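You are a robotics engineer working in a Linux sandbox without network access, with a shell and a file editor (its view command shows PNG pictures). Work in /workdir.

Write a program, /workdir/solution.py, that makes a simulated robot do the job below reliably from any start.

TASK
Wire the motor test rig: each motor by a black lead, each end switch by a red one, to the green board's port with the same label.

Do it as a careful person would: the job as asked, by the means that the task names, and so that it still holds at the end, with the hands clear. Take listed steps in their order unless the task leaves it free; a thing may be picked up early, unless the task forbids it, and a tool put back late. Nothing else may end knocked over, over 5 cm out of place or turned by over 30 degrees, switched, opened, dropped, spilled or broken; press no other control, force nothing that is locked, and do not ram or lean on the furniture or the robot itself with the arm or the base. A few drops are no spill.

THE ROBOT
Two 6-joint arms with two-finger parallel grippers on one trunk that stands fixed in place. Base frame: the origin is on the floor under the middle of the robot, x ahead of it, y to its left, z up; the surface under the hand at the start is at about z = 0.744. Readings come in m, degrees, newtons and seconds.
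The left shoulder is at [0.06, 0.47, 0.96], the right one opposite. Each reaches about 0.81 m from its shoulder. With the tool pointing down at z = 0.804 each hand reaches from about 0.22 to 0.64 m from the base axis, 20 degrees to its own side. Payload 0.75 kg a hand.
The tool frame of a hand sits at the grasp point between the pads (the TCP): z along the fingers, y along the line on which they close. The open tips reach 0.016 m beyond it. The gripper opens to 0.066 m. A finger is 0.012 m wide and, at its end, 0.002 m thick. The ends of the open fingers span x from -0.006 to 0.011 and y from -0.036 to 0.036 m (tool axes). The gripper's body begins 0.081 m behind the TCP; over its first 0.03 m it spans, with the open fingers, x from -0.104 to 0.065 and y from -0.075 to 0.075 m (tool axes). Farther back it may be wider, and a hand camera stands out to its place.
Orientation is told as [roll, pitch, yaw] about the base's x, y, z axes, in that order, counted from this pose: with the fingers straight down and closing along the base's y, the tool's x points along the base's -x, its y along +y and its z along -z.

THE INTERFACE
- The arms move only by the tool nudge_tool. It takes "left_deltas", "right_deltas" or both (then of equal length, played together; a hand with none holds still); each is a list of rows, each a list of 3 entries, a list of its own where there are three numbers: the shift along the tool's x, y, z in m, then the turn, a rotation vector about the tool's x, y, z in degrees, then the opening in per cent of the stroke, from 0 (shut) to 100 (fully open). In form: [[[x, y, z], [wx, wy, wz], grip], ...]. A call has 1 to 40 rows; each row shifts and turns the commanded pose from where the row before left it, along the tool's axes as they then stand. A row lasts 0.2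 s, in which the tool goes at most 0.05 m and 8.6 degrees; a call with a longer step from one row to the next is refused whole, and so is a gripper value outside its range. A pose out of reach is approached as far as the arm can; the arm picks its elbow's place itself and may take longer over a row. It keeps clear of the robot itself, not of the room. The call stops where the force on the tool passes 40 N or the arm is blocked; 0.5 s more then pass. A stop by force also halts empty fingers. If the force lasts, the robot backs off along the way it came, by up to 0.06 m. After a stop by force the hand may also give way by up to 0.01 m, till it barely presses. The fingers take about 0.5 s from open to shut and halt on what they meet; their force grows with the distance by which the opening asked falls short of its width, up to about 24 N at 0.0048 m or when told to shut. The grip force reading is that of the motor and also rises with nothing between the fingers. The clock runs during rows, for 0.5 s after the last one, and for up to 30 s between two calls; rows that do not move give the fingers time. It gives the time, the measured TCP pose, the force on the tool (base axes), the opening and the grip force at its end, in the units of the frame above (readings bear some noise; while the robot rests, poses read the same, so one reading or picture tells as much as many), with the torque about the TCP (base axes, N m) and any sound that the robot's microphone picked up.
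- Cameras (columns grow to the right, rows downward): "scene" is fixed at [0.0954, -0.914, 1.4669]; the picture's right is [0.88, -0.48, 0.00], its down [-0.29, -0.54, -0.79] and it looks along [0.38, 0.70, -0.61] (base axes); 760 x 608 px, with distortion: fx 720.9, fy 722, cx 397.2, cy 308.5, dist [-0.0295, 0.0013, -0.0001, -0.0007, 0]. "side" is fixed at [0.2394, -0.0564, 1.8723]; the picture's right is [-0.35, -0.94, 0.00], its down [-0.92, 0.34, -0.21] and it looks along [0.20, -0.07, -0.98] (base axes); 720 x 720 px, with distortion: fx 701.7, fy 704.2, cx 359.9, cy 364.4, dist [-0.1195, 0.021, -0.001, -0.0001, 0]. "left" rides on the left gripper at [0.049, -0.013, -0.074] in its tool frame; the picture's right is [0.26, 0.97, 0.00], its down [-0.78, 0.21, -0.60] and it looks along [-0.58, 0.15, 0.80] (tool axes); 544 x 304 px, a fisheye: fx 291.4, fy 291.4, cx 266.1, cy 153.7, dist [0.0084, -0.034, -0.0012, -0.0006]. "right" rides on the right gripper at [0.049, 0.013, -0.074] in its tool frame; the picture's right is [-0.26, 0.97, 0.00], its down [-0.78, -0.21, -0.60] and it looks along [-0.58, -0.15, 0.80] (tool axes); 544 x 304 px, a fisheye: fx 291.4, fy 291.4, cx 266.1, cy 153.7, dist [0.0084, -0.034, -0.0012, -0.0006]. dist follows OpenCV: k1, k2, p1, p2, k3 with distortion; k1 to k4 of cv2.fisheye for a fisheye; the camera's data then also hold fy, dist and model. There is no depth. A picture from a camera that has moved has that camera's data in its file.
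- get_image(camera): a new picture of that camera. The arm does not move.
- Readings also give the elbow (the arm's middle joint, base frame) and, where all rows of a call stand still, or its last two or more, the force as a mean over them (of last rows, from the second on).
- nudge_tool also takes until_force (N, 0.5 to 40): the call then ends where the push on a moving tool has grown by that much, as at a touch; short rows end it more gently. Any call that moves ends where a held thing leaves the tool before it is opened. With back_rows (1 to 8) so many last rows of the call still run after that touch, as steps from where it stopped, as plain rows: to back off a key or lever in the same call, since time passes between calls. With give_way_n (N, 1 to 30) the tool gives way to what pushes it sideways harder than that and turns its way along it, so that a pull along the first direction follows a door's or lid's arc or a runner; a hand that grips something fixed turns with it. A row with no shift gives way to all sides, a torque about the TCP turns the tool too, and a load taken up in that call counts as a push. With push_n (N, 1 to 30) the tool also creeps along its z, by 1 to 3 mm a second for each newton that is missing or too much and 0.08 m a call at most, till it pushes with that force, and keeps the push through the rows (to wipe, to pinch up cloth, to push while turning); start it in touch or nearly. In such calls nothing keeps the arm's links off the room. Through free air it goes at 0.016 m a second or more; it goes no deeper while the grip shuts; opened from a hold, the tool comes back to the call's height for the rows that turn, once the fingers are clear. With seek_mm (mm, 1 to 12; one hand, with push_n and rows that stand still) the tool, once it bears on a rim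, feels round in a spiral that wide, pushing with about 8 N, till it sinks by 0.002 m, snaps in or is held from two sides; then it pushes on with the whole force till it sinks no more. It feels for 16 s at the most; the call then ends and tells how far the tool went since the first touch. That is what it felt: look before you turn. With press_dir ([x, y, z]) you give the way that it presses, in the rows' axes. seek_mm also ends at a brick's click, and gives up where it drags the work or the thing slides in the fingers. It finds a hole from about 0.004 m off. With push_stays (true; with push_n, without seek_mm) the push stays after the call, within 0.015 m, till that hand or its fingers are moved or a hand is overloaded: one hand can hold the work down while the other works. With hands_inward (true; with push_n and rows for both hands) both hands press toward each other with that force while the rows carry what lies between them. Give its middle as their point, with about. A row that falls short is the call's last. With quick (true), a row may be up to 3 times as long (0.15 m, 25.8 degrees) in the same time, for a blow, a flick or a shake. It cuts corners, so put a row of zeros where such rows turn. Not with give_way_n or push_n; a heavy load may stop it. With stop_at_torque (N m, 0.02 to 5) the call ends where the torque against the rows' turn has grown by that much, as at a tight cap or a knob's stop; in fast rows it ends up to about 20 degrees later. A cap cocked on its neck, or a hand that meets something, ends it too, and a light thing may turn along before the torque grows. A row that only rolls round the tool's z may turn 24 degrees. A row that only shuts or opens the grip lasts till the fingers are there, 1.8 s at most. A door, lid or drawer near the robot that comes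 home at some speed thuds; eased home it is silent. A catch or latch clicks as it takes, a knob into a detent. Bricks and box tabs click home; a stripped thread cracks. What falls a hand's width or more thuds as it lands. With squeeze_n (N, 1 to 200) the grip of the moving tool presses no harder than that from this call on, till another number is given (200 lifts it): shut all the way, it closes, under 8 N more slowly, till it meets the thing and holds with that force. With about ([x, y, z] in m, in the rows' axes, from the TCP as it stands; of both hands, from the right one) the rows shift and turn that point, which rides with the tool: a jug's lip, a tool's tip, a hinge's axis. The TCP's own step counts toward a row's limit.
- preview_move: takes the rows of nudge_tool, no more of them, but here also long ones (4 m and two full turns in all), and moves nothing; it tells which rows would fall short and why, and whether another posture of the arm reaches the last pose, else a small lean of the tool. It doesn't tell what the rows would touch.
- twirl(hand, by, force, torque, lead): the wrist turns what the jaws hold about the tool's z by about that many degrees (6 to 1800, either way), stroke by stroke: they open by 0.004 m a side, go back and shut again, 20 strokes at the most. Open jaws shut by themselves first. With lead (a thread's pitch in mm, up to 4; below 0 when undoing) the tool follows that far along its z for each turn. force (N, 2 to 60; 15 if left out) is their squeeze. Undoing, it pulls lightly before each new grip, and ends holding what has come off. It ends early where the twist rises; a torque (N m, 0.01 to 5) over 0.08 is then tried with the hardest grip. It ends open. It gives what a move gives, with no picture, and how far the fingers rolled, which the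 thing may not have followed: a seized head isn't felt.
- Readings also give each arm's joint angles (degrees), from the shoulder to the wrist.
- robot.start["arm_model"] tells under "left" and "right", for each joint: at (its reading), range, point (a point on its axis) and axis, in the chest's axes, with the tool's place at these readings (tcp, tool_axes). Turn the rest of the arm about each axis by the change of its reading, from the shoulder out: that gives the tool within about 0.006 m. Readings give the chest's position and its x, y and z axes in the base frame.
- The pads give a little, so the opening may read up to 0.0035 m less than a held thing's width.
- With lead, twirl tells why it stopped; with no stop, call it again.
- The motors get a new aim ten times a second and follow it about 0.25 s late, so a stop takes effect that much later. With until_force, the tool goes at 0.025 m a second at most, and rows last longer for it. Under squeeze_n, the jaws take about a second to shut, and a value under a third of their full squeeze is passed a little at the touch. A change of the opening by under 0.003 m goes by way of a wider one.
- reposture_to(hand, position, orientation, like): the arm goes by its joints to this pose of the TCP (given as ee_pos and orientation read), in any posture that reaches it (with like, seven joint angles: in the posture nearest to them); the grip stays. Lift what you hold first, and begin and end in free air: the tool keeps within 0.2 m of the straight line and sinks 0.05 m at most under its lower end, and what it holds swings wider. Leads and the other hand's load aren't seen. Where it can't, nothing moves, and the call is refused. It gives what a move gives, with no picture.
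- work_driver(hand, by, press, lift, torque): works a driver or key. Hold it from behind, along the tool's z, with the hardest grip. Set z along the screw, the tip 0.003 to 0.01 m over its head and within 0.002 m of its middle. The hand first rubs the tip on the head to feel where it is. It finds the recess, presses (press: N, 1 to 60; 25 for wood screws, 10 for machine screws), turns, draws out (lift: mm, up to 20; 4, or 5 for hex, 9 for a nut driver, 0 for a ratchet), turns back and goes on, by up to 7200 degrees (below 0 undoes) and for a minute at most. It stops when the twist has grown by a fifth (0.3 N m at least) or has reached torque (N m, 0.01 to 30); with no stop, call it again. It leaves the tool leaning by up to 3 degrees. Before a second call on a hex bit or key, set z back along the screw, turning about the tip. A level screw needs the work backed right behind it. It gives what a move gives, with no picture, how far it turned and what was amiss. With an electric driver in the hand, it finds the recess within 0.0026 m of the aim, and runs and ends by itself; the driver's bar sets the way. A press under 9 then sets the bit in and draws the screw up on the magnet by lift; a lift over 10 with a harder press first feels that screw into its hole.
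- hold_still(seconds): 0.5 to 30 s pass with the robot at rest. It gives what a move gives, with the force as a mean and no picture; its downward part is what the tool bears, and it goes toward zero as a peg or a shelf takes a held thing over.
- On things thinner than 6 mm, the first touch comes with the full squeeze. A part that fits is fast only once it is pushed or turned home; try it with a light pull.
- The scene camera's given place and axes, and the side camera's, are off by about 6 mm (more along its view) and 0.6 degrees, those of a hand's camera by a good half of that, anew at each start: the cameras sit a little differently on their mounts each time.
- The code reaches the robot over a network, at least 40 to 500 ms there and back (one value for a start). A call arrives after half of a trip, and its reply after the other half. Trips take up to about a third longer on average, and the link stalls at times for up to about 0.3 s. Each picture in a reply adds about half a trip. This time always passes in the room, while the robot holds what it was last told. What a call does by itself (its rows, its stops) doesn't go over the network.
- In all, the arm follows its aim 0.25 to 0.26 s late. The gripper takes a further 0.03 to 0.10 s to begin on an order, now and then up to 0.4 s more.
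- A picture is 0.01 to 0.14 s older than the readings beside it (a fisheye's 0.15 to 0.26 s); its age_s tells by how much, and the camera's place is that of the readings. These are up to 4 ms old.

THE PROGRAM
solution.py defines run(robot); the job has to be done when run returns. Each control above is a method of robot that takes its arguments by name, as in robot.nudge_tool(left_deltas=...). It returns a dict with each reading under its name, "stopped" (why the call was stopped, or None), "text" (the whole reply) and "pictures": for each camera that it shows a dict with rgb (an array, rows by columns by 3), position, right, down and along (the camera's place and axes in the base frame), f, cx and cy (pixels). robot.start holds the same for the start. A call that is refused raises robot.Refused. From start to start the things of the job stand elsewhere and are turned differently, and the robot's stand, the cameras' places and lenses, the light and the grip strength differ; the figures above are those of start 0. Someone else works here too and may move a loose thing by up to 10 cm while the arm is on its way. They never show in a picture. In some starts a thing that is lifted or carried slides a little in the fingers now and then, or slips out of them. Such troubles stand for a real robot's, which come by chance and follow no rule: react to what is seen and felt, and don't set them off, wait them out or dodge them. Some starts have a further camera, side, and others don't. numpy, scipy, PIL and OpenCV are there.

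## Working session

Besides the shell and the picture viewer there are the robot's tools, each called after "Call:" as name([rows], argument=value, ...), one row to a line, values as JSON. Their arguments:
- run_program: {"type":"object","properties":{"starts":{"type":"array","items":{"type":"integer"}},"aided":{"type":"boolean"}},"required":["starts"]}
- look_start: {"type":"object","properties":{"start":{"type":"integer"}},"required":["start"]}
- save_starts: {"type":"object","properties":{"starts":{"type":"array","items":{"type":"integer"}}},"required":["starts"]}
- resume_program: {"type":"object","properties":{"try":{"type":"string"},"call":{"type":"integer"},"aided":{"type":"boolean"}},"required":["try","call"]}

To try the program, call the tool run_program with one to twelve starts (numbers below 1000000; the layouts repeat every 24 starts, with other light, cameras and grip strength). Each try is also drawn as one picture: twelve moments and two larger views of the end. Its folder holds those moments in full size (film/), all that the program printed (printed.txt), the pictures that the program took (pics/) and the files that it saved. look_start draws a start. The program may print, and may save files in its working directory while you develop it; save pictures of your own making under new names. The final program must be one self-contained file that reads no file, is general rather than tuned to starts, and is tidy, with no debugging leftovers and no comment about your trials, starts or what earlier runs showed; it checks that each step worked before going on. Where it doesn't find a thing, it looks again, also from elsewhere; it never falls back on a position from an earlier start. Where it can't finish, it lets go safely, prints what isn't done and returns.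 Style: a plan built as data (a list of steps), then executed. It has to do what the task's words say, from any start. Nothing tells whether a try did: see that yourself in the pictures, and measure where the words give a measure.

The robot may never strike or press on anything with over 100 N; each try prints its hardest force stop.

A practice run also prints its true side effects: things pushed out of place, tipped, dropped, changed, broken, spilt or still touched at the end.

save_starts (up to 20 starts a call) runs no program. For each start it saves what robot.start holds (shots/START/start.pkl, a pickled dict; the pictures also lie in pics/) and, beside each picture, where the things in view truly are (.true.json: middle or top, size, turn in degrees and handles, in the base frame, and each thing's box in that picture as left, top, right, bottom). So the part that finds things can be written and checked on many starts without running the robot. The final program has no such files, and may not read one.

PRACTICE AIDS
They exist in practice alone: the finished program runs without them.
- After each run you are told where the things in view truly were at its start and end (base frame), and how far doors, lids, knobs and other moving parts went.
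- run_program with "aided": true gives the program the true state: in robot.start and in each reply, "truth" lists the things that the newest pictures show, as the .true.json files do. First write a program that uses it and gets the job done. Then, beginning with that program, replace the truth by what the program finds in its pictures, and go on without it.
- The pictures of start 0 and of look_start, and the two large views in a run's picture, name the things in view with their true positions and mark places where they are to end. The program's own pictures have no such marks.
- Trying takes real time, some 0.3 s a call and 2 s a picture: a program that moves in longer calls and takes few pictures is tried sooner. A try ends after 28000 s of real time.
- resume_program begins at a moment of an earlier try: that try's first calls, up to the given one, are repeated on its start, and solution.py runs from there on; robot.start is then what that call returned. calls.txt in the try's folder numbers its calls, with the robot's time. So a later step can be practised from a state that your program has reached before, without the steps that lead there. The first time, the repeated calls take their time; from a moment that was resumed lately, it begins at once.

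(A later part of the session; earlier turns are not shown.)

```bash
cd /workdir && cat parts/p3_arm.py parts/p6_room.py
```

```text
# ---------------------------------------------------------------- arms
SIDES = ("left", "right")
SHOULDERS = {"left": np.array([0.06, 0.47, 0.96]), "right": np.array([0.06, -0.47, 0.96])}
UPPER, FORE, HAND, LONGEST = 0.3059, 0.3, 0.2, 0.592
FLANGE = np.array([[0, 0, 1.0], [0, 1, 0], [-1, 0, 0]])
PINCH = np.array([0.004, 0.0, 0.016])
STROKE = 0.066

def joints_of(side, pose):
    w = pose.p - HAND * pose.R[:, 2] - SHOULDERS[side]
    d, azimuth = np.linalg.norm(w), np.degrees(np.arctan2(w[1], w[0]))
    rise = np.degrees(np.arcsin(w[2] / d))
    upper = rise + np.degrees(np.arccos(np.clip((UPPER ** 2 + d * d - FORE ** 2) / (2 * UPPER * d), -1, 1)))
    fore = rise - np.degrees(np.arccos(np.clip((FORE ** 2 + d * d - UPPER ** 2) / (2 * FORE * d), -1, 1)))
    M = (about(2, azimuth) @ about(1, -fore)).T @ pose.R @ FLANGE.T
    wrist = np.degrees([np.arctan2(M[1, 0], -M[2, 0]), np.arccos(np.clip(M[0, 0], -1, 1)), np.arctan2(M[0, 1], M[0, 2])])
    return np.r_[azimuth, -upper, upper - fore, wrist]

def pose_of(side, q):
    A = about(2, q[0]) @ about(1, q[1])
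    B = A @ about(1, q[2])
    R = B @ about(0, q[3]) @ about(1, q[4]) @ about(0, q[5]) @ FLANGE
    return Pose(R, SHOULDERS[side] + UPPER * A[:, 0] + FORE * B[:, 0] + HAND * R[:, 2])

def stretch(side, pose):
    return float(np.linalg.norm(pose.p - HAND * pose.R[:, 2] - SHOULDERS[side]))

def yaw_of(side, pose):
    """The hand's yaw, counted along the way that the wrist's range lets it turn from 0."""
    q = joints_of(side, pose)
    rough = q[0] - q[5] - q[3] * math.cos(math.radians(q[4]))
    return rough + wrapped(math.degrees(math.atan2(-pose.R[0, 1], pose.R[1, 1])) - rough)

def lags(q):
    """By how much the joints trail their aims after turning forwards and backwards; it grows with the weight they bear."""
    upper, fore = UPPER * math.cos(math.radians(q[1])), FORE * math.cos(math.radians(q[1] + q[2]))
    hand = (about(1, q[1] + q[2]) @ about(0, q[3]) @ about(1, q[4]))[0, 0]
    levers = np.array([0, upper + 0.7 * fore + 0.05 * hand, fore + 0.08 * hand, 0, 0, 0])
    sag, friction = levers * [0, -2.9, -1.9, 0, 0, 0], levers * [0, 1.48, 1.15, 0, 0, 0] + [0.27, 0.14, 0.14, 0.15, 0.12, 0.2]
    return np.array([sag + friction, sag - friction])

def rolled(side, pose, roll):
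    """The pose, turned about the fingers till the wrist's last joint stands at this angle."""
    return Pose(pose.R @ about(2, wrapped(roll - joints_of(side, pose)[5])), pose.p)

def drawn_in(side, aim, longest=LONGEST):
    """The aim, moved towards the shoulder where the arm would have to stretch too far."""
    wrist = aim.p - HAND * aim.R[:, 2] - SHOULDERS[side]
    return aim.shifted(-unit(wrist) * max(np.linalg.norm(wrist) - longest, 0))

@functools.lru_cache(64)
def arm_errors(side, *e):
    base = Pose().turned(about(0, e[6]) @ about(1, e[7]), SHOULDERS[side]).shifted(e[8:11])
    return base, np.array(e[:6]), Pose().turned(turn(np.radians(e[11:])), PINCH)

def finger_edges(opening):
    y, dark = opening / 2, -unit([1, 1, 1])
    one = np.vstack([edge((-0.0006, y, 0.016), (-0.0188, y + 0.005, -0.034), (0, -1, 0), dark, 25, 0.02),
                     edge((-0.0006, y, 0.016), (0.0089, y, 0.016), (0, -1, 0), dark, 8),
                     edge((0.0089, y + 0.0033, 0.016), (0.0169, y + 0.0204, -0.024), (0.7, 0.7, 0), dark, 25, 0.02)])
    return np.vstack([one, one * ([1, -1, 1] * 3 + [1, 1, 1])])

FINGER_PARTS = [np.array(part) / 1000 for part in (
    [(-0.6, 0, 16), (8.9, 0, 16), (8.9, 3.3, 16), (-0.6, 3.3, 16), (-24, 6.5, -48), (22, 6.5, -48), (22, 30, -48), (-24, 30, -48)],
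    [(x, y, z) for x, z in ((22, -40), (29, -46), (30, -56), (10, -62)) for y in (5, 33)],
    [(x, y, z) for x in (-30, 20) for y in (7, 45) for z in (-55, -62)])]


class Calibration:
    """A Kalman filter over the rig's place and the errors of both arms, fed by pictures of the rig.

    Each arm has six joint offsets, a tilt and a shift of its base, and a turn of its hand."""
    ARM = np.r_[0.7, 0.8, 0.8, 2.2, 2.2, 2.5, 0.7, 0.7, 0.002, 0.002, 0.002, 0.3, 0.3, 0.3]
    SLOTS = {"left": slice(3, 17), "right": slice(17, 31)}

    def __init__(self, x, y, yaw):
        self.scale = np.r_[0.012, 0.012, 1.0, self.ARM, self.ARM]
        self.x, self.P = np.r_[x, y, yaw, np.zeros(28)], np.diag(self.scale ** 2)

    def rig(self, x=None):
        x = self.x if x is None else x
        return Pose(about(2, x[2]), (x[0], x[1], TABLE_Z))

    def true(self, side, read, x=None):
        base, offsets, hand = arm_errors(side, *(self.x if x is None else x)[self.SLOTS[side]])
        return base @ pose_of(side, joints_of(side, read) + offsets) @ hand

    def joints(self, side, true):
        base, offsets, hand = arm_errors(side, *self.x[self.SLOTS[side]])
        return joints_of(side, base.inv @ true @ hand.inv) - offsets

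    def reaches(self, side, pose, twist=75):
        """Whether the arm takes this pose with elbow and wrist bent and the forearm twisted by no more than so much."""
        if not 0.15 < stretch(side, pose) < 0.603:
            return False
        q = self.joints(side, pose)
        return q[2] > 27 and abs(q[3]) < twist and 11 < q[4] < 120 and abs(q[5]) < 166

    def observe(self, side, read, view, learn=True):
        """Fits the rig in a hand's picture; gives the fit, or None where the rig isn't made out."""
        rig, centre, J = self.rig(), view.tool(PINCH), np.zeros((6, len(self.x)))
        for i in np.r_[0:3, self.SLOTS[side]]:
            x = self.x + 0.01 * self.scale[i] * np.eye(len(self.x))[i]
            change = view.tool @ self.true(side, read, x).inv @ self.rig(x) @ rig.inv
            J[:, i] = np.r_[change(centre) - centre, rotvec(change.R)] / (0.01 * self.scale[i])
        S = J @ self.P @ J.T + spread(0.0008, 0.25)
        unsure = np.sqrt(np.trace(S[:3, :3])) > 0.005
        guesses = [np.zeros(6)] + (list(np.random.default_rng(0).normal(size=(12, 6)) @ np.linalg.cholesky(S).T) if unsure else [])
        best = None
        for guess in guesses:
            fit = Fit([view], rig_model, rig, S, (20, 14, 10, 8, 5, 3, 2, 2) if unsure else (8, 6, 4, 3, 2, 2), centre, guess)
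            best = fit if best is None or fit.count > best.count else best
            if best.share > 0.85:
                break
        if best.share < 0.55 or best.count < (150 if unsure else 25) or best.strain > 60:
            return None
        if learn:
            gain = self.P @ J.T @ np.linalg.inv(S)
            self.x, self.P = self.x + gain @ best.moved, self.P - gain @ (S - best.covariance) @ gain.T
        return best


class Arm:
    """One arm with its camera. Poses are true ones; only aim and read are in the motors' terms."""
    def __init__(self, robot, side, calibration):
        self.robot, self.side, self.calibration, self.heard = robot, side, calibration, ""
        self.note(robot.start)
        self.aim, self.adrift, self.hindrance, self.grip, self.slack = self.read, True, None, 100.0, np.zeros((2, 6))
        s = 1 if side == "right" else -1
        u, _, v = np.linalg.svd(np.array([[-0.2553 * s, -0.777, -0.5755], [0.9669, -0.205 * s, -0.152 * s], [0, -0.595, 0.8036]]))
        self.told_mount = self.mount = Pose(u @ v, (0.049, 0.013 * s, -0.074))

    def note(self, reply):
        self.reply, self.heard = reply, self.heard + str(reply.get("heard") or "")
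        R = Rotation.from_euler("xyz", reply[self.side + "_orientation"], degrees=True).as_matrix() @ DOWN
        self.read = Pose(R, reply[self.side + "_ee_pos"])
        self.opening, self.force = reply[self.side + "_opening"], np.array(reply[self.side + "_wrist_force"])

    @property
    def pose(self):
        return self.calibration.true(self.side, self.read)

    @property
    def goal(self):
        return self.calibration.true(self.side, self.aim)

    def look(self, learn=True):
        """A picture, placed by the rig where that shows."""
        view = View(self.robot.get_image(camera=self.side)["pictures"][self.side])
        self.read = view.pose @ self.told_mount.inv
        view.pose, view.fingers = self.mount, np.zeros(view.blocked.shape, np.uint8)
        for s in (1, -1):
            for part in FINGER_PARTS:
                P = (part + [0, self.opening / 2, 0]) * [1, s, 1]
                P = np.vstack([(P[:, None] * k + P * (1 - k)).reshape(-1, 3) for k in (0.25, 0.5)])
                cv2.fillConvexPoly(view.fingers, cv2.convexHull(np.round(view.project(P)).astype(np.int32)), 1)
        view.blocked = np.maximum(view.rim, cv2.dilate(view.fingers, np.ones((5, 5))))
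        view.tool = self.pose
        view.pose = view.tool @ self.mount
        view.rig = self.calibration.observe(self.side, self.read, view, learn)
        if view.rig:
            view.tool = self.calibration.rig() @ view.rig.pose.inv @ view.tool
            view.pose = view.tool @ self.mount
        return view

    def find_mount(self, picture):
        """Finds the camera's place on the hand from the open fingers."""
        view, edges = View(picture), finger_edges(self.opening)
        view.pose = self.told_mount
        fit = Fit([view], lambda eye: edges, Pose(), spread(0.003, 0.25), (20, 20, 14, 10, 8, 5, 3, 2, 2), view.pose.p)
        if fit.share > 0.75:
            self.mount = fit.pose.inv @ view.pose
        return fit

    def send(self, aims, **options):
        """Plays one row for each aim; tells whether the arm has followed them."""
        for i in range(0, len(aims), 40):
            poses = [self.aim] + aims[i:i + 40]
            steps = [a.inv @ b for a, b in zip(poses, poses[1:])]
            rows = [[s.p.round(7).tolist(), np.degrees(rotvec(s.R)).round(5).tolist(), self.grip] for s in steps]
            self.note(self.robot.nudge_tool(**{self.side + "_deltas": rows}, **options))
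            short = "out of reach" in self.reply["text"] or np.linalg.norm(poses[-1].p - self.read.p) > 0.07
            self.aim, self.hindrance = poses[-1], self.reply["stopped"] or short and "the arm falls short"
            if self.hindrance or "push_n" in options:
                self.aim, self.adrift = self.read, True
                return not self.hindrance
        return True

    def aim_for(self, q):
        return pose_of(self.side, q + lags(q).mean(0))

    def anchor(self):
        """After a push or a stop the motors' aim is unknown: sets it anew, in free air."""
        for _ in range(4):
            if not self.adrift:
                return
            aim = drawn_in(self.side, self.aim_for(joints_of(self.side, self.read)))
            try:
                self.note(self.robot.reposture_to(
                    hand=self.side, position=aim.p.tolist(), like=self.reply[self.side + "_joint angles"],
                    orientation=Rotation.from_matrix(aim.R @ DOWN).as_euler("xyz", degrees=True).tolist()))
                self.aim, self.adrift = aim, False
            except self.robot.Refused:
                self.shift(0.02 * UP + 0.01 * unit(SHOULDERS[self.side] - self.read.p))

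    def between(self, a, b, count):
        """Poses from a to b along a straight line, the wrist rolling within its range."""
        shares = np.arange(1, count + 1) / count
        poses = [Pose(a.R @ turn(s * rotvec(a.R.T @ b.R)), a.p + s * (b.p - a.p)) for s in shares]
        first, last = joints_of(self.side, a)[5], joints_of(self.side, b)[5]
        if abs(last - first) > 60:
            swing = unit(cross(a.R[:, 2], b.R[:, 2])) * np.radians(angle(a.R[:, 2], b.R[:, 2]))
            for i, s in enumerate(shares):
                poses[i] = rolled(self.side, Pose(turn(s * swing) @ a.R, poses[i].p), first + s * (last - first))
        return poses

    def path(self, aims, step, sweep, rest=0):
        """The rows' aims from the first of these through the others, none longer or turning farther than so much."""
        path = aims[:1]
        for aim in aims[1:]:
            aim = drawn_in(self.side, aim)
            count = max(1, int(np.ceil(np.linalg.norm(aim.p - path[-1].p) / step)))
            while True:
                poses = [drawn_in(self.side, pose) for pose in self.between(path[-1], aim, count)]
                steps = [a.inv @ b for a, b in zip(path[-1:] + poses, poses)]
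                excess = max(max(np.degrees(np.linalg.norm(rotvec(s.R))) / sweep, np.linalg.norm(s.p) / 0.048) for s in steps)
                if excess <= 1 or count > 120:
                    break
                count = max(count + 1, int(count * excess))
            path += poses
        return path[1:] + path[-1:] * rest

    def drive(self, aims, step=0.04, sweep=8.0, rest=0, gap=None, **options):
        if gap is not None:
            self.grip = float(np.clip(100 * gap / STROKE, 0, 100))
        return self.send(self.path([self.aim] + aims, step, sweep, rest), **options)

    def go(self, *goals, **options):
        return self.drive([self.aim_for(self.calibration.joints(self.side, goal)) for goal in goals], **options)

    def shift(self, *shifts, **options):
        """Moves the aim by these steps in the base's axes."""
        return self.drive([self.aim.shifted(s) for s in np.cumsum(shifts, 0)], **options)

    def settle(self, *goals, within=0.0015, tries=4, point=PINCH, step=0.012, free=True):
        """Brings the hand through the goals to the last, aiming each joint past them by its friction, which it learns in free air."""
        self.slack *= 0.7 if free else 1
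        for goal in goals + goals[-1:] * (tries - 1):
            want, now = self.calibration.joints(self.side, goal), joints_of(self.side, self.read)
            slack, way = lags(want) + self.slack, np.where(np.abs(want - now) > 0.09, np.sign(want - now), 0)
            lead = np.where(way == 0, slack.mean(0), np.where(way > 0, *slack))
            aim = np.where(way == 0, now, want) + lead
            taut = self.path([self.aim, pose_of(self.side, now + lead)], 0.02, 6)
            if not self.send(taut + self.path([taut[-1], pose_of(self.side, aim)], step, 4, rest=1)):
                return False
            reached = joints_of(self.side, self.read)
            stuck = (reached - now) * way < 0.05
            for row, sign in enumerate((1, -1) if free else ()):
                self.slack[row] += (way == sign) * np.where(stuck, 0.15 * sign, 0.4 * (aim - reached - slack[row]))
            self.slack = np.clip(self.slack, -0.45, 0.45)
            if goal is goals[-1] and np.all(np.abs(self.pose(point) - goal(point)) < within):
                break
        return True

# ---------------------------------------------------------------- room for the hands
HAND_BOXES = [(-0.104, -0.03, 0.033, -0.16, -0.081), (-0.035, 0.03, 0.075, -0.111, -0.081),
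              (0.03, 0.065, 0.026, -0.111, -0.06), (-0.04, 0.04, 0.04, -0.24, -0.111)]
HAND_POINTS = np.array([(x, y, z) for x0, x1, half, z0, z1 in HAND_BOXES for z in np.linspace(z0, z1, 9 if x0 > 0 else 2)
                        for x in np.linspace(x0, x1, 5) for y in np.linspace(-half, half, int(half / 0.009) + 1)])
FINGER_POINTS = np.vstack([FINGER_PARTS[0][:4] * (1 - s) + FINGER_PARTS[0][4:] * s for s in (0, 0.05, 0.1, 0.17, 0.25, 0.35, 0.5, 0.7, 1)]
                          + FINGER_PARTS[1:])
PLATFORM_X, PLATFORM_Z = 0.175, 0.83


def finger_points(gap):
    one = FINGER_POINTS + [0, gap / 2, 0]
    return np.vstack([one, one * [1, -1, 1]])


def spans(link, y, margin):
    """Whether the lead between these two ports passes that y of the rig."""
    ys = PORTS[list(link), 1]
    return (y > ys.min() - margin) & (y < ys.max() + margin)


def dome(link, grid):
    """The heights within which the lead between two ports stands, whichever way it leans."""
    a, b = PORTS[list(link)] + BODY * UP
    share = (grid - a)[..., :2] @ (b - a)[:2] / np.sum((b - a)[:2] ** 2)
    chord = a + share[..., None] * (b - a)
    inside = 0.08 ** 2 * (1 - ((share - 0.5) / 0.6) ** 2) - np.sum((grid - chord)[..., :2] ** 2, -1)
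    return np.where(inside > 0, chord[..., 2] + np.sqrt(np.abs(inside)), 0)


class Grasp:
    """A way to take a plug. A straight one holds it fit for plugging in; any other serves to move it."""
    def __init__(self, lean, twist, roll, spare, straight, back_to_front=False):
        self.swing, self.twist, self.spare, self.straight = 90 + lean, twist, spare, straight
        self.R = lying(0).T @ about(0, roll) @ tool(twist + (0 if back_to_front else 180), lean)
        self.pinch = np.array([-0.0015, 0, -0.014 + lean * 0.00005 if straight else -0.0105])
        self.cost = abs(roll) / 8 + (0.014 - spare) * 150 + (abs(lean + 27) / 14 + abs(twist) / 7 if straight else abs(lean) / 40 + abs(twist) / 20)

    def pose(self, plug):
        return plug.pose @ Pose(self.R, self.pinch - self.R @ PINCH)

    def gap(self, plug):
        return SHAPES[plug.wide, False].width + self.spare + 0.02 * abs(math.sin(math.radians(self.twist)))


STRAIGHT_GRASPS = sorted((Grasp(lean, twist, roll, spare, True) for lean in (-35, -31, -27, -22, -16, -9, -2) for twist in (-20, -10, 0, 10, 20)
                          for roll in (-14, -7, 0, 7, 14) for spare in (0.014, 0.008)), key=lambda grasp: grasp.cost)
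PLAIN_GRASPS = [Grasp(lean, 0, roll, 0.014, True) for lean, roll in ((-27, 0), (-27, 10), (-27, -10), (-12, 0), (-12, 10), (-12, -10))]
MOVING_GRASPS = sorted((Grasp(lean, twist, roll, spare, False, back) for lean in (-33, -20, 0, 20, 36) for twist in (-48, -35, -20, 0, 20, 35, 48)
                        for roll in (-28, -14, 0, 14, 28) for spare in (0.014, 0.008) for back in (False, True)), key=lambda grasp: grasp.cost)


class Room:
    """What the hands must keep clear of: the wall, the rig with its wiring, and the loose leads."""
    CELL, CORNER = 0.002, np.array([-0.16, -0.44])

    def __init__(self, calibration, wall, filled=(), arches=(), plugs=()):
        self.rig, self.reaches, self.wall, self.plugs = calibration.rig(), calibration.reaches, wall, plugs
        self.pluggers = {}
        grid = plane_grid(self.CORNER[0], -self.CORNER[0], self.CORNER[1], -self.CORNER[1], 0, self.CELL)
        hard, soft = floor_height(grid).astype(np.float32), np.zeros(grid.shape[:2], np.float32)
        for port in filled:
            x, y = np.moveaxis(np.abs(grid[..., :2] - PORTS[port, :2]), -1, 0)
            hard[(x < 0.007) & (y < 0.01)] = PORTS[port, 2] + BODY + 0.006
            soft = np.maximum(soft, ((x < 0.11) & (y < 0.14) & (grid[..., 0] > -0.07)) * np.float32(PORTS[port, 2] + 0.07))
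        self.wiring = np.max([np.zeros_like(soft)] + [dome(link, grid) for link in arches], 0).astype(np.float32)
        grow = lambda heights, cells: cv2.dilate(heights, cv2.getStructuringElement(cv2.MORPH_ELLIPSE, (2 * cells + 1,) * 2))
        self.near, self.far = grow(hard, 1), np.maximum(grow(hard, 4), THICK)
        self.aloft = np.maximum(grow(np.maximum(np.maximum(hard, self.wiring) + 0.01, soft), 9), 0.022)

    def clearance(self, points, heights):
        """The least height of the points above a map."""
        P = self.rig.inv(points)
        i, j = np.clip((P[:, :2] - self.CORNER) / self.CELL + 0.5, 0, np.array(heights.shape) - 1).astype(int).T
        return float(np.min(P[:, 2] - heights[i, j]))

    def off_wall(self, pose):
        return self.wall - self.rig.inv(pose(np.vstack([HAND_POINTS, finger_points(0.04)])))[:, 0].max()

    def fits(self, pose):
        points = pose(HAND_POINTS)
        return (self.off_wall(pose) > 0.007 and self.clearance(points, self.far) > 0.004
                and not np.any((points[:, 0] < PLATFORM_X + 0.005) & (points[:, 2] < PLATFORM_Z + 0.005)))

    def takes(self, side, pose):
        return self.reaches(side, pose) and self.fits(pose) and self.clearance(pose(HAND_POINTS), self.wiring) > -0.01

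    def loose_points(self, but=None):
        """Points on the tops of the loose plugs and of their leads."""
        plugs = [plug for plug in self.plugs if plug is not but]
        leads = [plug.lead for plug in plugs if but is None or plug is not but.mate]
        leads = [lead[:-1] + s * np.diff(lead, axis=0) + LEAD_RADIUS * UP for lead in leads for s in (0, 0.33, 0.67)]
        return [np.vstack([np.zeros((0, 3))] + part) for part in ([plug.pose(np.vstack([plug.shape.top, plug.shape.nose])) for plug in plugs], leads)]

    @staticmethod
    def crowding(pose, gap, loose):
        """The cost of what lies under or between the fingers."""
        cost = 0.0
        for points, price in zip(loose, (7, 4)):
            x, y, z = pose.inv(points).T
            depth = PINCH[2] - z
            outside = np.max([-depth, -0.0006 - 0.36 * depth - x, x - 0.0089 - 0.2 * depth, np.abs(y) - gap / 2 - 0.0033 - 0.43 * depth], 0)
            cost += price * np.clip(1 - outside.min(initial=1) / 0.005, 0, 1.5)
        return cost

    def grasp_pose(self, side, plug, grasp):
        """The hand's pose for that grasp, or None where it has no room or is out of reach."""
        pose = grasp.pose(plug)
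        if not self.reaches(side, pose):
            return None
        lift = max(0.0005 - self.clearance(pose(finger_points(grasp.gap(plug))), self.near), 0)
        pose = pose.shifted(lift * UP)
        return pose if lift < (0.0035 if grasp.straight else 0.0055) and self.fits(pose) else None

    def best_grasp(self, side, plug, grasps, yaw=None):
        """The cheapest of the grasps, with the hand's yaw near the given one: its cost, the side and the grasp."""
        best, loose = (np.inf, None, None), self.loose_points(plug)
        for grasp in grasps if np.linalg.norm(plug.middle - SHOULDERS[side]) < 0.8 else ():
            pose = grasp.cost < best[0] and self.grasp_pose(side, plug, grasp)
            if pose and (yaw is None or abs(yaw_of(side, pose) - yaw) < 180):
                cost = grasp.cost + self.crowding(pose, grasp.gap(plug), loose) + 200 * max(0.015 - self.off_wall(pose), 0)
                cost += 400 * (pose.p[2] - grasp.pose(plug).p[2]) + 40 * max(stretch(side, pose) - 0.565, 0)
                cost += 60 * max(-self.clearance(pose(HAND_POINTS), self.wiring), 0)
                best = cheapest([best, (cost, side, grasp)])
        return best

    def viewpoints(self, arm, point, distance):
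        """Poses from which the arm's camera sees a point between its open fingers, each with its cost."""
        ray, roll = unit(np.array([-0.012, 0, 0.02]) - arm.mount.p), joints_of(arm.side, arm.read)[5]
        for yaw, lean in itertools.product(range(-180, 180, 30), (-30, -20, -10, 0, 10, 20)):
            R = tool(yaw, lean)
            pose = Pose(R, point - R @ (arm.mount.p + distance * ray))
            back = 1.2 * max(-self.clearance(pose(finger_points(STROKE)), self.aloft), 0)
            pose = pose.shifted(-back * R @ ray)
            if self.reaches(arm.side, pose) and self.fits(pose) and self.off_wall(pose) > 0.02:
                yield angle(R @ ray, -UP) / 10 + abs(joints_of(arm.side, pose)[5] - roll) / 90 + back / 0.02, pose

    def way(self, arm, goal, load):
        """Poses that lead straight up, over all that stands between, and straight down to the goal."""
        start = arm.goal
        roll = abs(joints_of(arm.side, start)[5] - joints_of(arm.side, goal)[5])
        count = int(max(np.linalg.norm(goal.p - start.p) / 0.025, roll / 7.5, angle(start.R[:, 2], goal.R[:, 2]) / 7.5)) + 1
        poses = [start] + arm.between(start, goal, count)
        points = np.vstack([HAND_POINTS, finger_points(arm.opening), load])
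        for i, pose in enumerate(poses):
            margin = min(0.025, self.off_wall(start) + 0.01 * i, self.off_wall(goal) + 0.01 * (count - i))
            poses[i] = pose.shifted(self.rig.R[:, 0] * min(self.off_wall(pose) - margin, 0))
        heights = [pose.p[2] + max(-self.clearance(pose(points), self.aloft), 0) for pose in poses]
        for i, pose in enumerate(poses):
            pose = pose.shifted((max(h - 0.012 * max(abs(i - j) - 1, 0) for j, h in enumerate(heights)) - pose.p[2]) * UP)
            for _ in range(12):
                q = joints_of(arm.side, pose)
                inward = unit((SHOULDERS[arm.side] - pose.p + HAND * pose.R[:, 2]) * [1, 1, 0])
                pose = pose.shifted(max(stretch(arm.side, pose) - LONGEST, 0) * inward + 0.008 * UP * (q[4] < 12 or abs(q[3]) > 75))
            poses[i] = pose
        return poses + [goal]

    def kept_off(self, pose):
        return pose.shifted(self.rig.R[:, 0] * min(self.off_wall(pose) - 0.012, 0))

    def follows(self, side, poses):
        """Whether the arm reaches all these poses, its wrist turning smoothly from each to the next."""
        return (all(self.reaches(side, pose, 100) for pose in poses)
                and np.abs(np.diff([joints_of(side, pose) for pose in poses], axis=0)).max() < 45)
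```

```bash
cd /workdir && for s in 3 4 9 13 15 0 10 17; do TR= python3 stats.py 030_start$s/ 2>/dev/null | cut -c1-260 | head -40; done; cat stats.py | head -70
```

```text
import re,sys,glob,os
TR=os.environ.get('TR')
for d in sys.argv[1:]:
  for f in sorted(glob.glob(f'runs/{d}*/log.txt')):
    L=open(f).read().split('\n'); print('==',f)
    cur=''
    def pl(s):
        m=re.search(r'(\w+)\[(.*?)\]h(-?\d+)',s); v=[float(x) for x in m[2].split()]; return f'{m[1]}{v[0]:.0f},{v[1]:.0f}'+(f',z{v[2]:.0f}' if v[2]>8 else '')+f'h{m[3]}'
    for l in L:
        if l.startswith('> ') and 'advance(' in l:
            if cur: print(cur)
            m=re.search(r'#(\d+) advance\((\d+)',l); cur=f'#{m[1]} P{m[2]}:'
        elif l.startswith('   survey'):
            m=re.search(r'(s\d+) views (\d+) plugs (\d+) mated (\d+)',l); cur+=f' {m[1]} v{m[2]} n{m[3]}/{m[4]}'
        elif l.startswith('< choose'):
            cur+=('' if l.endswith('None)') else ' TOP')
        elif l.startswith('> ') and 'pick(' in l:
            cur+=' pick '+pl(l)+l.split(',')[-1].split(')')[0]
        elif l.startswith('   grasp'): cur+=' '+l.split()[1][0].upper()+l.split()[2][5:]
        elif l.startswith('   held#'):
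            m=re.search(r'b(-?\d+) pinch\[(.*?)\] sc (\S+)',l); v=[float(x) for x in m[2].split()]; cur+=f' {m[1]}/{-v[1]:.0f}/{m[3][2:]}'
        elif l.startswith('> ') and 'set_upright(' in l: cur+=' UP'+l.split(',')[1].split(')')[0]+'e'*('edge' in l)
        elif 'TRUE' in l and 'look' in l and TR: cur+=(' T'+l.split(' tilt ')[1].split()[0]+'/'+l.split()[-1])*(max(abs(float(x)) for x in re.findall(r'-?[\d.]+',l.split('TRUE d')[1].split('yaw')[0]))<20)
        elif l.startswith('   overlap'): cur+=' ov'+l.split()[-1]
        elif l.startswith('   lane'): cur+=' LAY'+','.join(str(round(float(x))) for x in re.findall(r'-?[\d.]+',l))
        elif l.startswith('  TEXT'): cur+=' SHORT'
        elif l.startswith('> ') and 'swing_round(' in l: cur+=' SWING'
        elif l.startswith('> ') and 'draw_out(' in l: cur+=' DRAW'
        elif l.startswith('   filled'): cur+=' CHECK'+l.split('filled')[1].replace(' ','')
        elif l.startswith('  !'):
            m=re.search(r'#(\d+) \S+ heard=(.*) stopped=(.*)',l); w=re.search(r'\[(.*)\]',m[3])
            cur+=' '+(m[2].upper()+'#'+m[1] if m[2] not in('None','snap') else 'snap' if m[2]=='snap' else 'MISS' if w else 'STOP#'+m[1]+':'+m[3][:40])+(str([round(float(x)*1000) for x in w[1].split(',')]).replace(' ','') if w else '')
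        elif 'TROUBLE' in l and ('advance' in l): cur+=' !'+l.split('TROUBLE')[1]
    print(cur)
```

```bash
cd /workdir && for s in 3 4 9 13 15 0 10 17; do python3 stats.py 030_start$s | awk -v s="030_start$s/" '/^==/{p=index($0,s)>0} p' | cut -c1-230; done
```

```text
== runs/030_start3/log.txt
#22 P5: s039 v8 n12/12 ov-1.00 pick r133,98h-82Gm57t0c0.8 R-123 LAY124,248,179,-88
#56 P5: s073 v8 n12/12 ov-1.00 pick r181,-93h-81Gs68t0c0.4 R68 67/16/73 66/16/68 UP38 40/15/63 snap[-1,0,-6]
#123 P4: s140 v8 n11/10 ov1.00 TOP pick B182,-282h-75Gm90t0c0.0 R90 LAY179,-120,223,-487
#157 P4: s174 v8 n11/10 pick r113,-63h95Gs63t0c0.0 R63 64/18/74 60/17/72 UP38 32/16/62 snap[0,0,-5]
#228 P11: s245 v8 n10/8 pick r95,-181h-111Gs63t0c0.9 R59 60/14/75 60/14/67 UP38 31/13/64 snap[0,0,-4]
#285 P10: s302 v8 n9/8 pick r121,195h99Gs74t0c0.8 L74 72/13/78 76/14/65 UP36 40/11/71 snap[-1,0,-4]
#346 P7: s363 v8 n8/8 ov1.00 ov-1.00 pick B211,397h82Gs63t0c0.0 L63 64/16/79 60/15/65 UP38 36/14/69 snap[0,0,-4]
#418 P2: s435 v8 n7/6 pick B230,69h-42Gm126t0c0.9 L-54 SWING
#449 P2: s466 v8 n7/6 pick B236,76h-31Gs68t20c5.9 R63 66/17/77 61/17/71 UP34 31/17/64 snap[0,1,-6]
#511 P8: s528 v8 n6/6 pick B255,-328h-84Gs63t0c0.9 R63 64/15/75 60/15/65 UP38 31/14/64 snap[1,1,-4]
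#567 P1: s584 v8 n5/4 pick B191,-26h63Gs63t0c0.0 R63 61/17/79 61/17/75 UP38 33/15/65 snap[0,0,-5]
#621 P6: s638 v8 n4/4 pick B288,360h69Gs63t-20c3.7 L59 58/18/80 57/18/67 UP38 58/18/68 UP38 32/18/67 snap[1,-1,-6]
#710 P0: s727 v8 n3/2 pick B170,78h-68Gs63t0c0.0 L63 65/16/82 65/16/71 UP34 35/16/68 snap[0,0,-5]
#785 P9: s802 v8 n2/2 pick B223,-492h-86Gs63t0c0.0 R63 64/15/76 62/15/67 UP38 32/13/64 snap[0,0,-2]
#843 P3: s860 v8 n1/0 pick B207,-111h54Gs63t0c0.0 R63 65/17/75 61/17/73 UP36 34/16/66 snap[1,1,-6] CHECK[0,1,2,3,4,5,6,7,8,9,10,11]
== runs/030_start4/log.txt
#22 P5: s039 v8 n12/12 ov1.00 ov-1.00 TOP pick B167,457h79Gm90t0c0.0 L90 LAY245,210,201,577
#61 P5: s078 v8 n12/12 ov-1.00 pick r154,105h-82Gs63t0c0.0 L63 63/17/78 61/17/62 UP38 36/16/62 snap[0,-1,-5]
#117 P4: s134 v8 n11/10 ov-1.00 pick r130,-106h88Gs63t0c1.8 R63 67/17/68 68/17/69 UP38 34/17/62 snap[0,-1,-6]
#191 P11: s208 v8 n10/8 pick r92,-186h-96Gs88t0c3.5 R81 83/15/68 86/16/65 UP36 35/14/63 snap[0,0,-4]
#264 P10: s281 v8 n9/8 pick r120,200h92Gs63t0c0.0 L63 63/16/75 61/16/60 UP38 35/15/63 snap[0,0,-6]
#321 P7: s338 v8 n8/8 pick B174,359h91Gs63t0c0.0 L63 64/15/74 60/15/63 UP38 33/13/60 snap[0,0,-4]
#374 P2: s391 v8 n7/6 pick B196,28h-61Gs63t0c0.0 L63 66/17/79 67/17/64 UP38 35/16/58 snap[0,2,-5]
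#429 P8: s446 v8 n6/6 pick B156,-382h-83Gs63t0c0.0 R63 65/13/73 59/12/66 UP38 41/12/60 snap[0,0,-4]
#501 P1: s518 v8 n5/4 pick B114,1h96Gs63t0c0.0 R63 61/16/79 61/16/70 UP38 38/13/62 snap[0,1,-6]
#576 P6: s593 v8 n4/4 pick B200,580h100Gs63t0c0.0 L63 64/14/74 60/14/62 UP38 35/14/60 snap[0,0,-6]
#629 P0: s646 v8 n3/2 pick B254,184h-23Gs63t-10c2.3 L62 64/17/72 64/16/63 UP36 -27/17/66 SWING ! the plug doesn't snap into the port
#678 P0: s695 v8 n3/2 pick B254,182h-33Gs63t0c0.9 L54 61/18/77 61/18/66 UP38 35/17/59 snap[0,0,-5]
#731 P9: s748 v8 n2/2 pick B279,-414h-82Gs59t20c4.0 R63 63/16/78 64/16/66 UP38 33/16/63 snap[0,0,-4]
#783 P3: s800 v8 n1/0 pick B204,-106h59Gs63t0c0.0 R63 63/14/71 66/15/67 UP36 33/14/62 snap[0,0,-5] CHECK[0,1,2,3,4,5,6,7,8,9,10,11]
== runs/030_start9/log.txt
#32 P5: s049 v8 n12/12 pick r126,131h-75Gs88t0c1.8 R88 92/14/74 94/14/62 UP38 36/9/61 snap[0,1,-6]
#88 P4: s120 v15 n11/8 pick r114,-350h-84Gm90t0c0.0 R90 LAY201,-240,157,-577
#135 P4: s167 v15 n10/6 pick r210,-265h82Gs63t0c0.0 R63 64/18/79 61/17/67 UP38 27/15/64 snap[0,1,-6]
#206 P11: s238 v15 n10/6 pick r162,-130h-65Gs63t0c0.0 ! the fingers hold no plug
#247 P11: s264 v8 n9/6 pick r172,-156h-95Gs63t0c1.8 R65 67/16/79 65/16/66 UP36 25/15/64 snap[0,0,-5]
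#310 P10: s327 v8 n8/6 pick r174,170h66Gs63t0c1.8 ! the fingers hold no plug
#338 P10: s355 v8 n9/8 pick r192,186h70Gs63t0c0.9 R62 60/16/80 59/16/63 UP38 37/15/64 snap[0,1,-6]
#412 P7: s429 v8 n8/8 pick B188,432h88Gs63t0c0.0 L63 63/16/77 64/16/69 UP38 37/14/67 snap[-1,1,-6]
#486 P2: s503 v8 n7/6 pick B135,26h-106Gs74t0c0.8 R69 61/20/80 59/19/68 UP36 -39/18/65 SWING ! the plug doesn't snap into the port
#538 P2: s555 v8 n7/6 pick B217,79h-72Gs88t0c3.5 R81 82/15/84 84/16/67 UP36 37/12/64 snap[0,1,-5]
#606 P8: s623 v8 n6/6 pick B147,-326h-95Gs63t0c0.0 R63 65/16/78 58/16/66 UP34 24/16/62 snap[1,1,-5]
#660 P1: s677 v8 n5/4 pick B153,-0h74Gs81t0c2.2 R88 87/16/66 86/17/66 UP36 35/12/66 snap[0,0,-4]
#716 P6: s733 v8 n4/4 pick B280,388h82Gs74t-20c6.3 L63 61/17/77 60/17/67 UP38 32/17/70 snap[0,0,-5]
#769 P0: s786 v8 n3/2 pick B195,98h-61Gs88t0c2.7 R81 82/16/72 84/16/63 UP34 -38/18/72 SWING ! the plug doesn't snap into the port
#825 P0: s842 v8 n3/2 pick B241,144h-48Gs68t20c5.9 R70 SWING
#855 P0: s872 v8 n3/2 pick B215,110h-61Gs88t0c3.5 R88 91/15/68 98/14/69 UP36 34/10/62 snap[-1,0,-5]
#924 P9: s941 v8 n2/2 pick B256,-391h-83Gs63t0c0.9 R63 64/15/76 58/14/66 UP24 22/14/66 snap[1,1,-4]
#984 P3: s1001 v8 n1/0 pick B201,-105h61Gs63t0c0.0 R63 62/18/81 56/17/67 UP38 33/16/65 snap[1,1,-5] CHECK[0,1,2,3,4,5,6,7,8,9,10,11]
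== runs/030_start13/log.txt
#22 P5: s039 v8 n12/12 ov1.00 ov1.00 TOP pick B63,-404h-101Gm90t0c0.0 R90 LAY261,-140,223,-508
#57 P5: s074 v8 n12/12 ov1.00 TOP pick B129,-522h-86Gm90t0c0.0 R90 LAY267,-210,180,-570
#94 P5: s111 v8 n12/12 pick r137,-5h-96Gs74t0c0.8 R74 78/16/80 74/16/62 UP38 42/14/66 snap[0,-1,-5]
#168 P4: s200 v15 n10/8 pick r199,-315h-72Gm90t0c0.0 R90 LAY114,-54,179,-388
#215 P4: s232 v8 n11/10 pick r117,-79h103Gs63t0c0.0 R63 63/18/81 59/18/66 UP38 35/17/66 snap[0,0,-6]
#279 P11: s296 v8 n10/8 pick r125,-168h-107Gs63t0c0.0 R63 63/16/77 65/16/72 UP36 33/15/61 snap[0,-1,-5]
#339 P10: s356 v8 n9/8 pick r146,189h88Gs59t0c0.3 R63 62/16/79 60/16/72 UP38 39/15/67 snap[-1,0,-5]
#413 P7: s445 v15 n7/6 pick B182,396h102Gs63t0c0.0 L63 63/15/76 61/15/65 UP38 31/14/64 snap[0,0,-4]
#491 P2: s508 v8 n7/6 pick B233,74h-42Gs63t10c2.3 R63 70/15/77 70/14/67 UP32 31/14/68 snap[1,0,-5] SHORT
#545 P8: s562 v8 n6/6 ov-0.96 ov1.00 pick B180,-572h-105Gs63t0c0.0 R63 63/17/77 65/17/65 UP38 39/16/66 snap[1,0,-6]
#600 P1: s617 v8 n5/4 pick B237,-188h7Gm90t-48c2.4 ! the fingers hold no plug
#627 P1: s644 v8 n5/4 pick B272,-217h-14Gs74t20c5.4 R69 69/17/73 POP#654 69/17/73 UP32 29/16/68 snap[1,0,-5] CHECK[1,2,4,5,7,10,11]
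#731 P8: s748 v8 n5/2 pick B93,-170h12Gs88t-10c3.2 R126 SWING
#761 P8: s778 v8 n5/2 pick B124,-202h6Gs81t0c1.3 R81 84/15/66 85/15/68 UP38 44/13/69 snap[1,0,-4]
#824 P6: s841 v8 n4/2 pick B114,415h87Gs63t0c0.0 L63 62/17/77 61/17/67 UP38 34/15/65 snap
#896 P0: s913 v8 n3/2 pick B108,62h-101Gs59t0c0.3 L54 62/19/83 58/18/70 UP36 -39/18/67 SWING ! the plug doesn't snap into the port
#948 P0: s965 v8 n3/2 pick B192,65h-89Gs59t0c2.0 L63 64/17/80 65/17/68 UP34 34/16/66 snap[0,-1,-5]
#1014 P9: s1031 v8 n2/2 pick B225,-502h-101Gs74t0c0.8 R68 68/17/78 68/17/71 UP24 22/14/69 snap[0,0,-3]
#1083 P3: s1100 v8 n1/0 pick B219,-125h57Gs63t0c0.0 R63 63/15/78 61/14/69 UP34 35/13/68 snap[0,0,-4] SHORT CHECK[0,1,2,3,4,5,6,7,8,9,10,11]
== runs/030_start15/log.txt
#22 P5: s039 v8 n12/12 pick r133,44h-85Gs63t0c0.0 L63 62/17/76 58/16/71 UP38 36/16/66 snap[0,1,-6]
#77 P4: s094 v8 n11/10 pick r137,-45h80Gs63t0c0.0 R63 63/18/75 60/18/64 UP38 33/13/62 snap[0,0,-5]
#151 P11: s168 v8 n10/8 pick r91,-185h-110Gs68t0c2.1 R74 73/14/72 82/14/70 UP34 32/14/68 snap[0,1,-5]
#209 P10: s226 v8 n9/8 pick r110,202h94Gs63t0c0.0 L63 63/14/73 58/13/71 UP38 39/12/70 snap[0,0,-4]
#263 P7: s280 v8 n8/8 pick B180,416h92Gs63t0c0.0 L63 63/15/75 59/14/67 UP38 34/13/64 snap[0,0,-4]
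#316 P2: s333 v8 n7/6 pick B192,35h-64Gs59t-20c4.9 L55 64/18/72 66/18/71 UP36 36/18/63 snap[0,0,-5]
#375 P8: s392 v8 n6/6 pick B195,-334h-87Gs63t0c0.9 R63 63/17/81 65/17/69 UP38 31/16/61 snap[1,0,-5]
#451 P1: s468 v8 n5/4 pick B165,-4h69Gs68t0c1.2 R63 65/17/82 64/17/72 UP34 32/15/67 snap[0,1,-6]
#527 P6: s544 v8 n4/4 pick B220,457h95Gs63t0c0.0 L63 63/16/79 58/15/69 UP38 35/15/63 snap[0,0,-4]
#579 P0: s596 v8 n3/2 pick B224,128h-48Gs63t0c0.0 L63 66/17/81 59/16/67 UP36 38/15/66 snap[0,0,-5]
#632 P9: s649 v8 n2/2 pick B196,-457h-95Gs63t0c0.0 R63 64/15/77 62/15/66 UP38 37/14/65 snap[1,0,-4]
#703 P3: s720 v8 n1/0 pick B212,-125h55Gs63t0c0.0 R63 63/18/78 63/18/71 UP36 35/16/66 snap[0,1,-6] CHECK[0,1,2,3,4,5,6,7,8,9,10,11]
== runs/030_start0/log.txt
#30 P5: s047 v8 n12/12 ov1.00 ov1.00 ov0.55 TOP pick B85,378h102Gm90t0c0.0 L90 LAY171,48,179,418
#71 P5: s088 v8 n12/12 ov1.00 ov-1.00 TOP pick B211,-60h94Gm90t0c0.0 R90 LAY135,-510,266,-164
#108 P5: s125 v8 n12/12 ov-1.00 pick r116,116h-87Gs88t0c1.8 R81 82/15/74 81/15/58 UP38 48/12/62 UP38 41/12/61 snap[-1,0,-4]
#201 P4: s218 v8 n11/10 ov-1.00 pick r280,32h70Gs55t-20c3.4 R59 64/16/75 60/16/66 UP38 34/17/63 snap[1,1,-5]
#262 P11: s279 v8 n10/8 pick r141,-151h-68Gs63t0c1.8 R63 67/16/77 68/16/68 UP38 31/14/64 snap[0,0,-4]
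#321 P10: s338 v8 n9/8 pick r125,194h93Gs63t0c0.0 R63 61/17/72 64/17/63 UP38 37/15/66 snap[0,1,-6]
#379 P7: s396 v8 n8/8 pick B178,420h89Gs63t0c0.0 L63 64/17/75 60/16/66 UP38 65/16/68 UP38 34/15/63 38/14/62 snap[0,-1,-6]
#495 P2: s512 v8 n7/6 pick B178,14h-65Gs74t0c0.8 R68 69/15/78 75/15/71 UP36 49/11/65 UP36 41/10/64 snap[-1,0,-4]
#574 P8: s591 v8 n6/6 pick B147,-364h-86Gs63t0c0.0 R63 63/15/77 61/15/67 UP34 31/14/65 snap[0,0,-4]
#638 P1: s655 v8 n5/4 pick B135,9h85Gs68t0c1.2 R74 77/17/77 76/17/70 UP36 67/16/74 UP36 33/14/61 snap[-1,0,-4]
#716 P6: s733 v8 n4/4 pick B259,294h93Gm57t35c2.6 L-123 LAY242,58,158,418
#750 P6: s767 v8 n4/4 pick B159,416h105Gs63t0c0.0 L64 64/18/76 62/18/66 UP38 33/16/63 snap[0,1,-4]
#826 P0: s843 v8 n3/2 pick B220,134h-43Gs63t0c1.8 R63 65/15/76 61/15/64 UP34 27/16/67 snap[0,0,-4]
#892 P9: s909 v8 n2/2 pick B142,-488h-112Gs63t0c0.0 R63 64/16/75 64/16/70 UP22 26/14/58 snap[1,0,-4]
#964 P3: s981 v8 n1/0 pick B258,-177h31Gs63t0c0.0 R63 64/15/79 63/15/66 UP36 37/14/65 snap[-1,0,-4] CHECK[0,1,2,3,4,5,6,7,8,9,10,11]
== runs/030_start10/log.txt
#22 P5: s039 v8 n12/12 ov1.00 TOP pick B78,457h100Gm90t0c0.0 L90 LAY149,109,179,478
#56 P5: s073 v8 n12/12 pick r88,52h-97Gs88t0c3.5 R88 92/17/75 105/16/61 LAY144,57,244,-268 ! the plug doesn't snap into the port
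#92 P5: s109 v8 n12/12 ov-1.00 pick r251,-274h-74Gs55t0c0.6 R59 61/18/79 58/18/69 UP38 31/16/61 snap[1,0,-5]
#147 P4: s164 v8 n11/10 pick r104,-379h-97Gm90t0c1.8 R-90 LAY179,-540,245,-206
#181 P4: s198 v8 n11/10 pick r248,-201h81Gs63t0c0.9 R63 68/16/82 75/16/68 UP38 32/15/61 snap[1,1,-6]
#246 P11: s263 v8 n10/8 pick r212,-83h-87Gs74t0c0.8 R74 70/17/71 76/18/67 UP38 32/15/67 snap[0,-1,-5]
#302 P10: s319 v8 n9/8 pick r143,97h125Gs63t0c0.0 R63 63/16/81 59/16/67 UP38 -27/16/71 SWING ! the plug doesn't snap into the port
#354 P10: s371 v8 n9/8 pick r234,-217h3Gs63t10c2.3 R62 65/18/78 61/18/70 UP38 32/16/66 snap[1,0,-5]
#430 P7: s447 v8 n8/8 pick B228,375h101Gs74t0c1.7 L74 76/16/76 75/15/63 UP38 35/13/64 snap[0,1,-6]
#503 P2: s520 v8 n7/6 pick B234,82h-38Gs63t20c3.7 R63 71/20/73 63/20/70 UP36 21/18/63 snap[1,0,-6]
#561 P8: s578 v8 n6/6 pick B157,-455h-100Gs63t0c0.0 R63 64/17/78 59/16/65 UP38 29/16/64 snap[0,0,-5]
#627 P1: s644 v8 n5/4 pick B231,-70h44Gs63t0c0.0 R63 66/16/79 61/17/70 UP38 33/16/68 snap[-1,-3,-7]
#698 P6: s715 v8 n4/4 pick B181,483h86Gs63t0c0.0 L63 63/15/77 60/15/64 UP38 37/14/65 snap[0,0,-6]
#753 P0: s770 v8 n3/2 pick B160,88h-89Gs55t0c0.6 L59 105/16/53 SWING STOP#783:row 2 (left hand): the held thing left t ! the port is out of the arm's reach
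#785 P0: s803 v8 n3/2 pick B165,78h-78Gs55t0c0.6 L55 71/16/82 74/16/70 UP36 26/16/63 snap[1,-1,-5]
#843 P9: s860 v8 n2/2 pick B94,-455h-102Gs63t0c0.0 R63 62/16/77 71/16/67 UP34 24/16/61 snap[1,0,-6]
#910 P3: s927 v8 n1/0 pick B190,-94h59Gs63t0c0.0 R63 63/17/82 60/16/69 UP38 31/15/66 snap[0,-1,-6] CHECK[0,1,2,3,4,5,6,7,8,9,10,11]
== runs/030_start17/log.txt
#21 P5: s038 v8 n12/12 ov1.00 ov1.00 ov1.00 TOP pick B228,413h70Gm90t0c0.0 L90 LAY110,199,135,568
#59 P5: s076 v8 n12/12 ov0.01 ov1.00 TOP pick B181,22h104Gm90t0c0.0 R90 LAY135,-150,222,210
#94 P5: s111 v8 n12/12 pick r119,14h-96Gs63t0c0.0 R63 63/16/79 58/15/68 UP38 38/14/66 snap[0,0,-4]
#153 P4: s170 v8 n11/10 ov1.00 TOP pick B236,-452h-85Gm90t0c0.0 R70 LAY245,-210,179,-574
#188 P4: s205 v8 n11/10 pick r268,46h71Gs63t0c1.8 R63 65/16/79 75/16/70 UP38 36/16/65 snap[2,0,-5]
#257 P11: s274 v8 n10/8 pick r141,-163h-105Gs68t0c0.4 R68 68/15/79 64/15/68 UP32 34/14/70 snap[1,0,-4]
#323 P10: s340 v8 n9/8 pick r139,192h90Gs63t0c0.0 R63 62/17/75 64/17/71 UP38 34/15/67 snap[0,0,-5]
#378 P7: s395 v8 n8/8 pick B226,211h81Gs59t0c0.3 R59 59/16/82 57/16/69 UP38 34/14/64 snap[-1,0,-5]
#454 P2: s471 v8 n7/6 pick B126,-16h-86Gs63t0c0.0 R63 64/15/79 68/15/69 UP34 32/14/65 snap[0,0,-5]
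#514 P8: s531 v8 n6/6 pick B291,-72h-89Gm57t48c3.2 R58 LAY271,215,201,-148
#546 P8: s563 v8 n6/6 pick B201,-158h-98Gs63t0c0.0 R63 63/17/82 64/17/74 UP22 21/15/62 snap[0,1,-5]
#609 P1: s626 v8 n5/4 pick B189,-25h67Gs63t0c0.0 R63 66/17/80 59/16/74 UP38 37/14/67 snap[0,0,-4]
#662 P6: s679 v8 n4/4 pick B137,569h87Gs63t0c0.0 L63 66/14/81 70/15/66 UP38 35/12/67 snap[-2,4,-7]
#736 P0: s753 v8 n3/2 pick B139,106h-103Gs81t0c1.3 R74 60/13/80 57/12/71 UP38 35/10/69 snap[0,0,-4]
#794 P9: s811 v8 n2/2 pick B178,-575h-100Gs63t0c0.0 R63 64/15/81 71/15/71 UP22 20/13/63 snap[0,0,-2]
#851 P3: s868 v8 n1/0 pick B232,-150h42Gs63t0c0.0 R63 65/17/79 63/16/70 UP38 34/15/69 snap[0,0,-4] CHECK[0,1,2,3,4,5,6,7,8,9,10,11]
```

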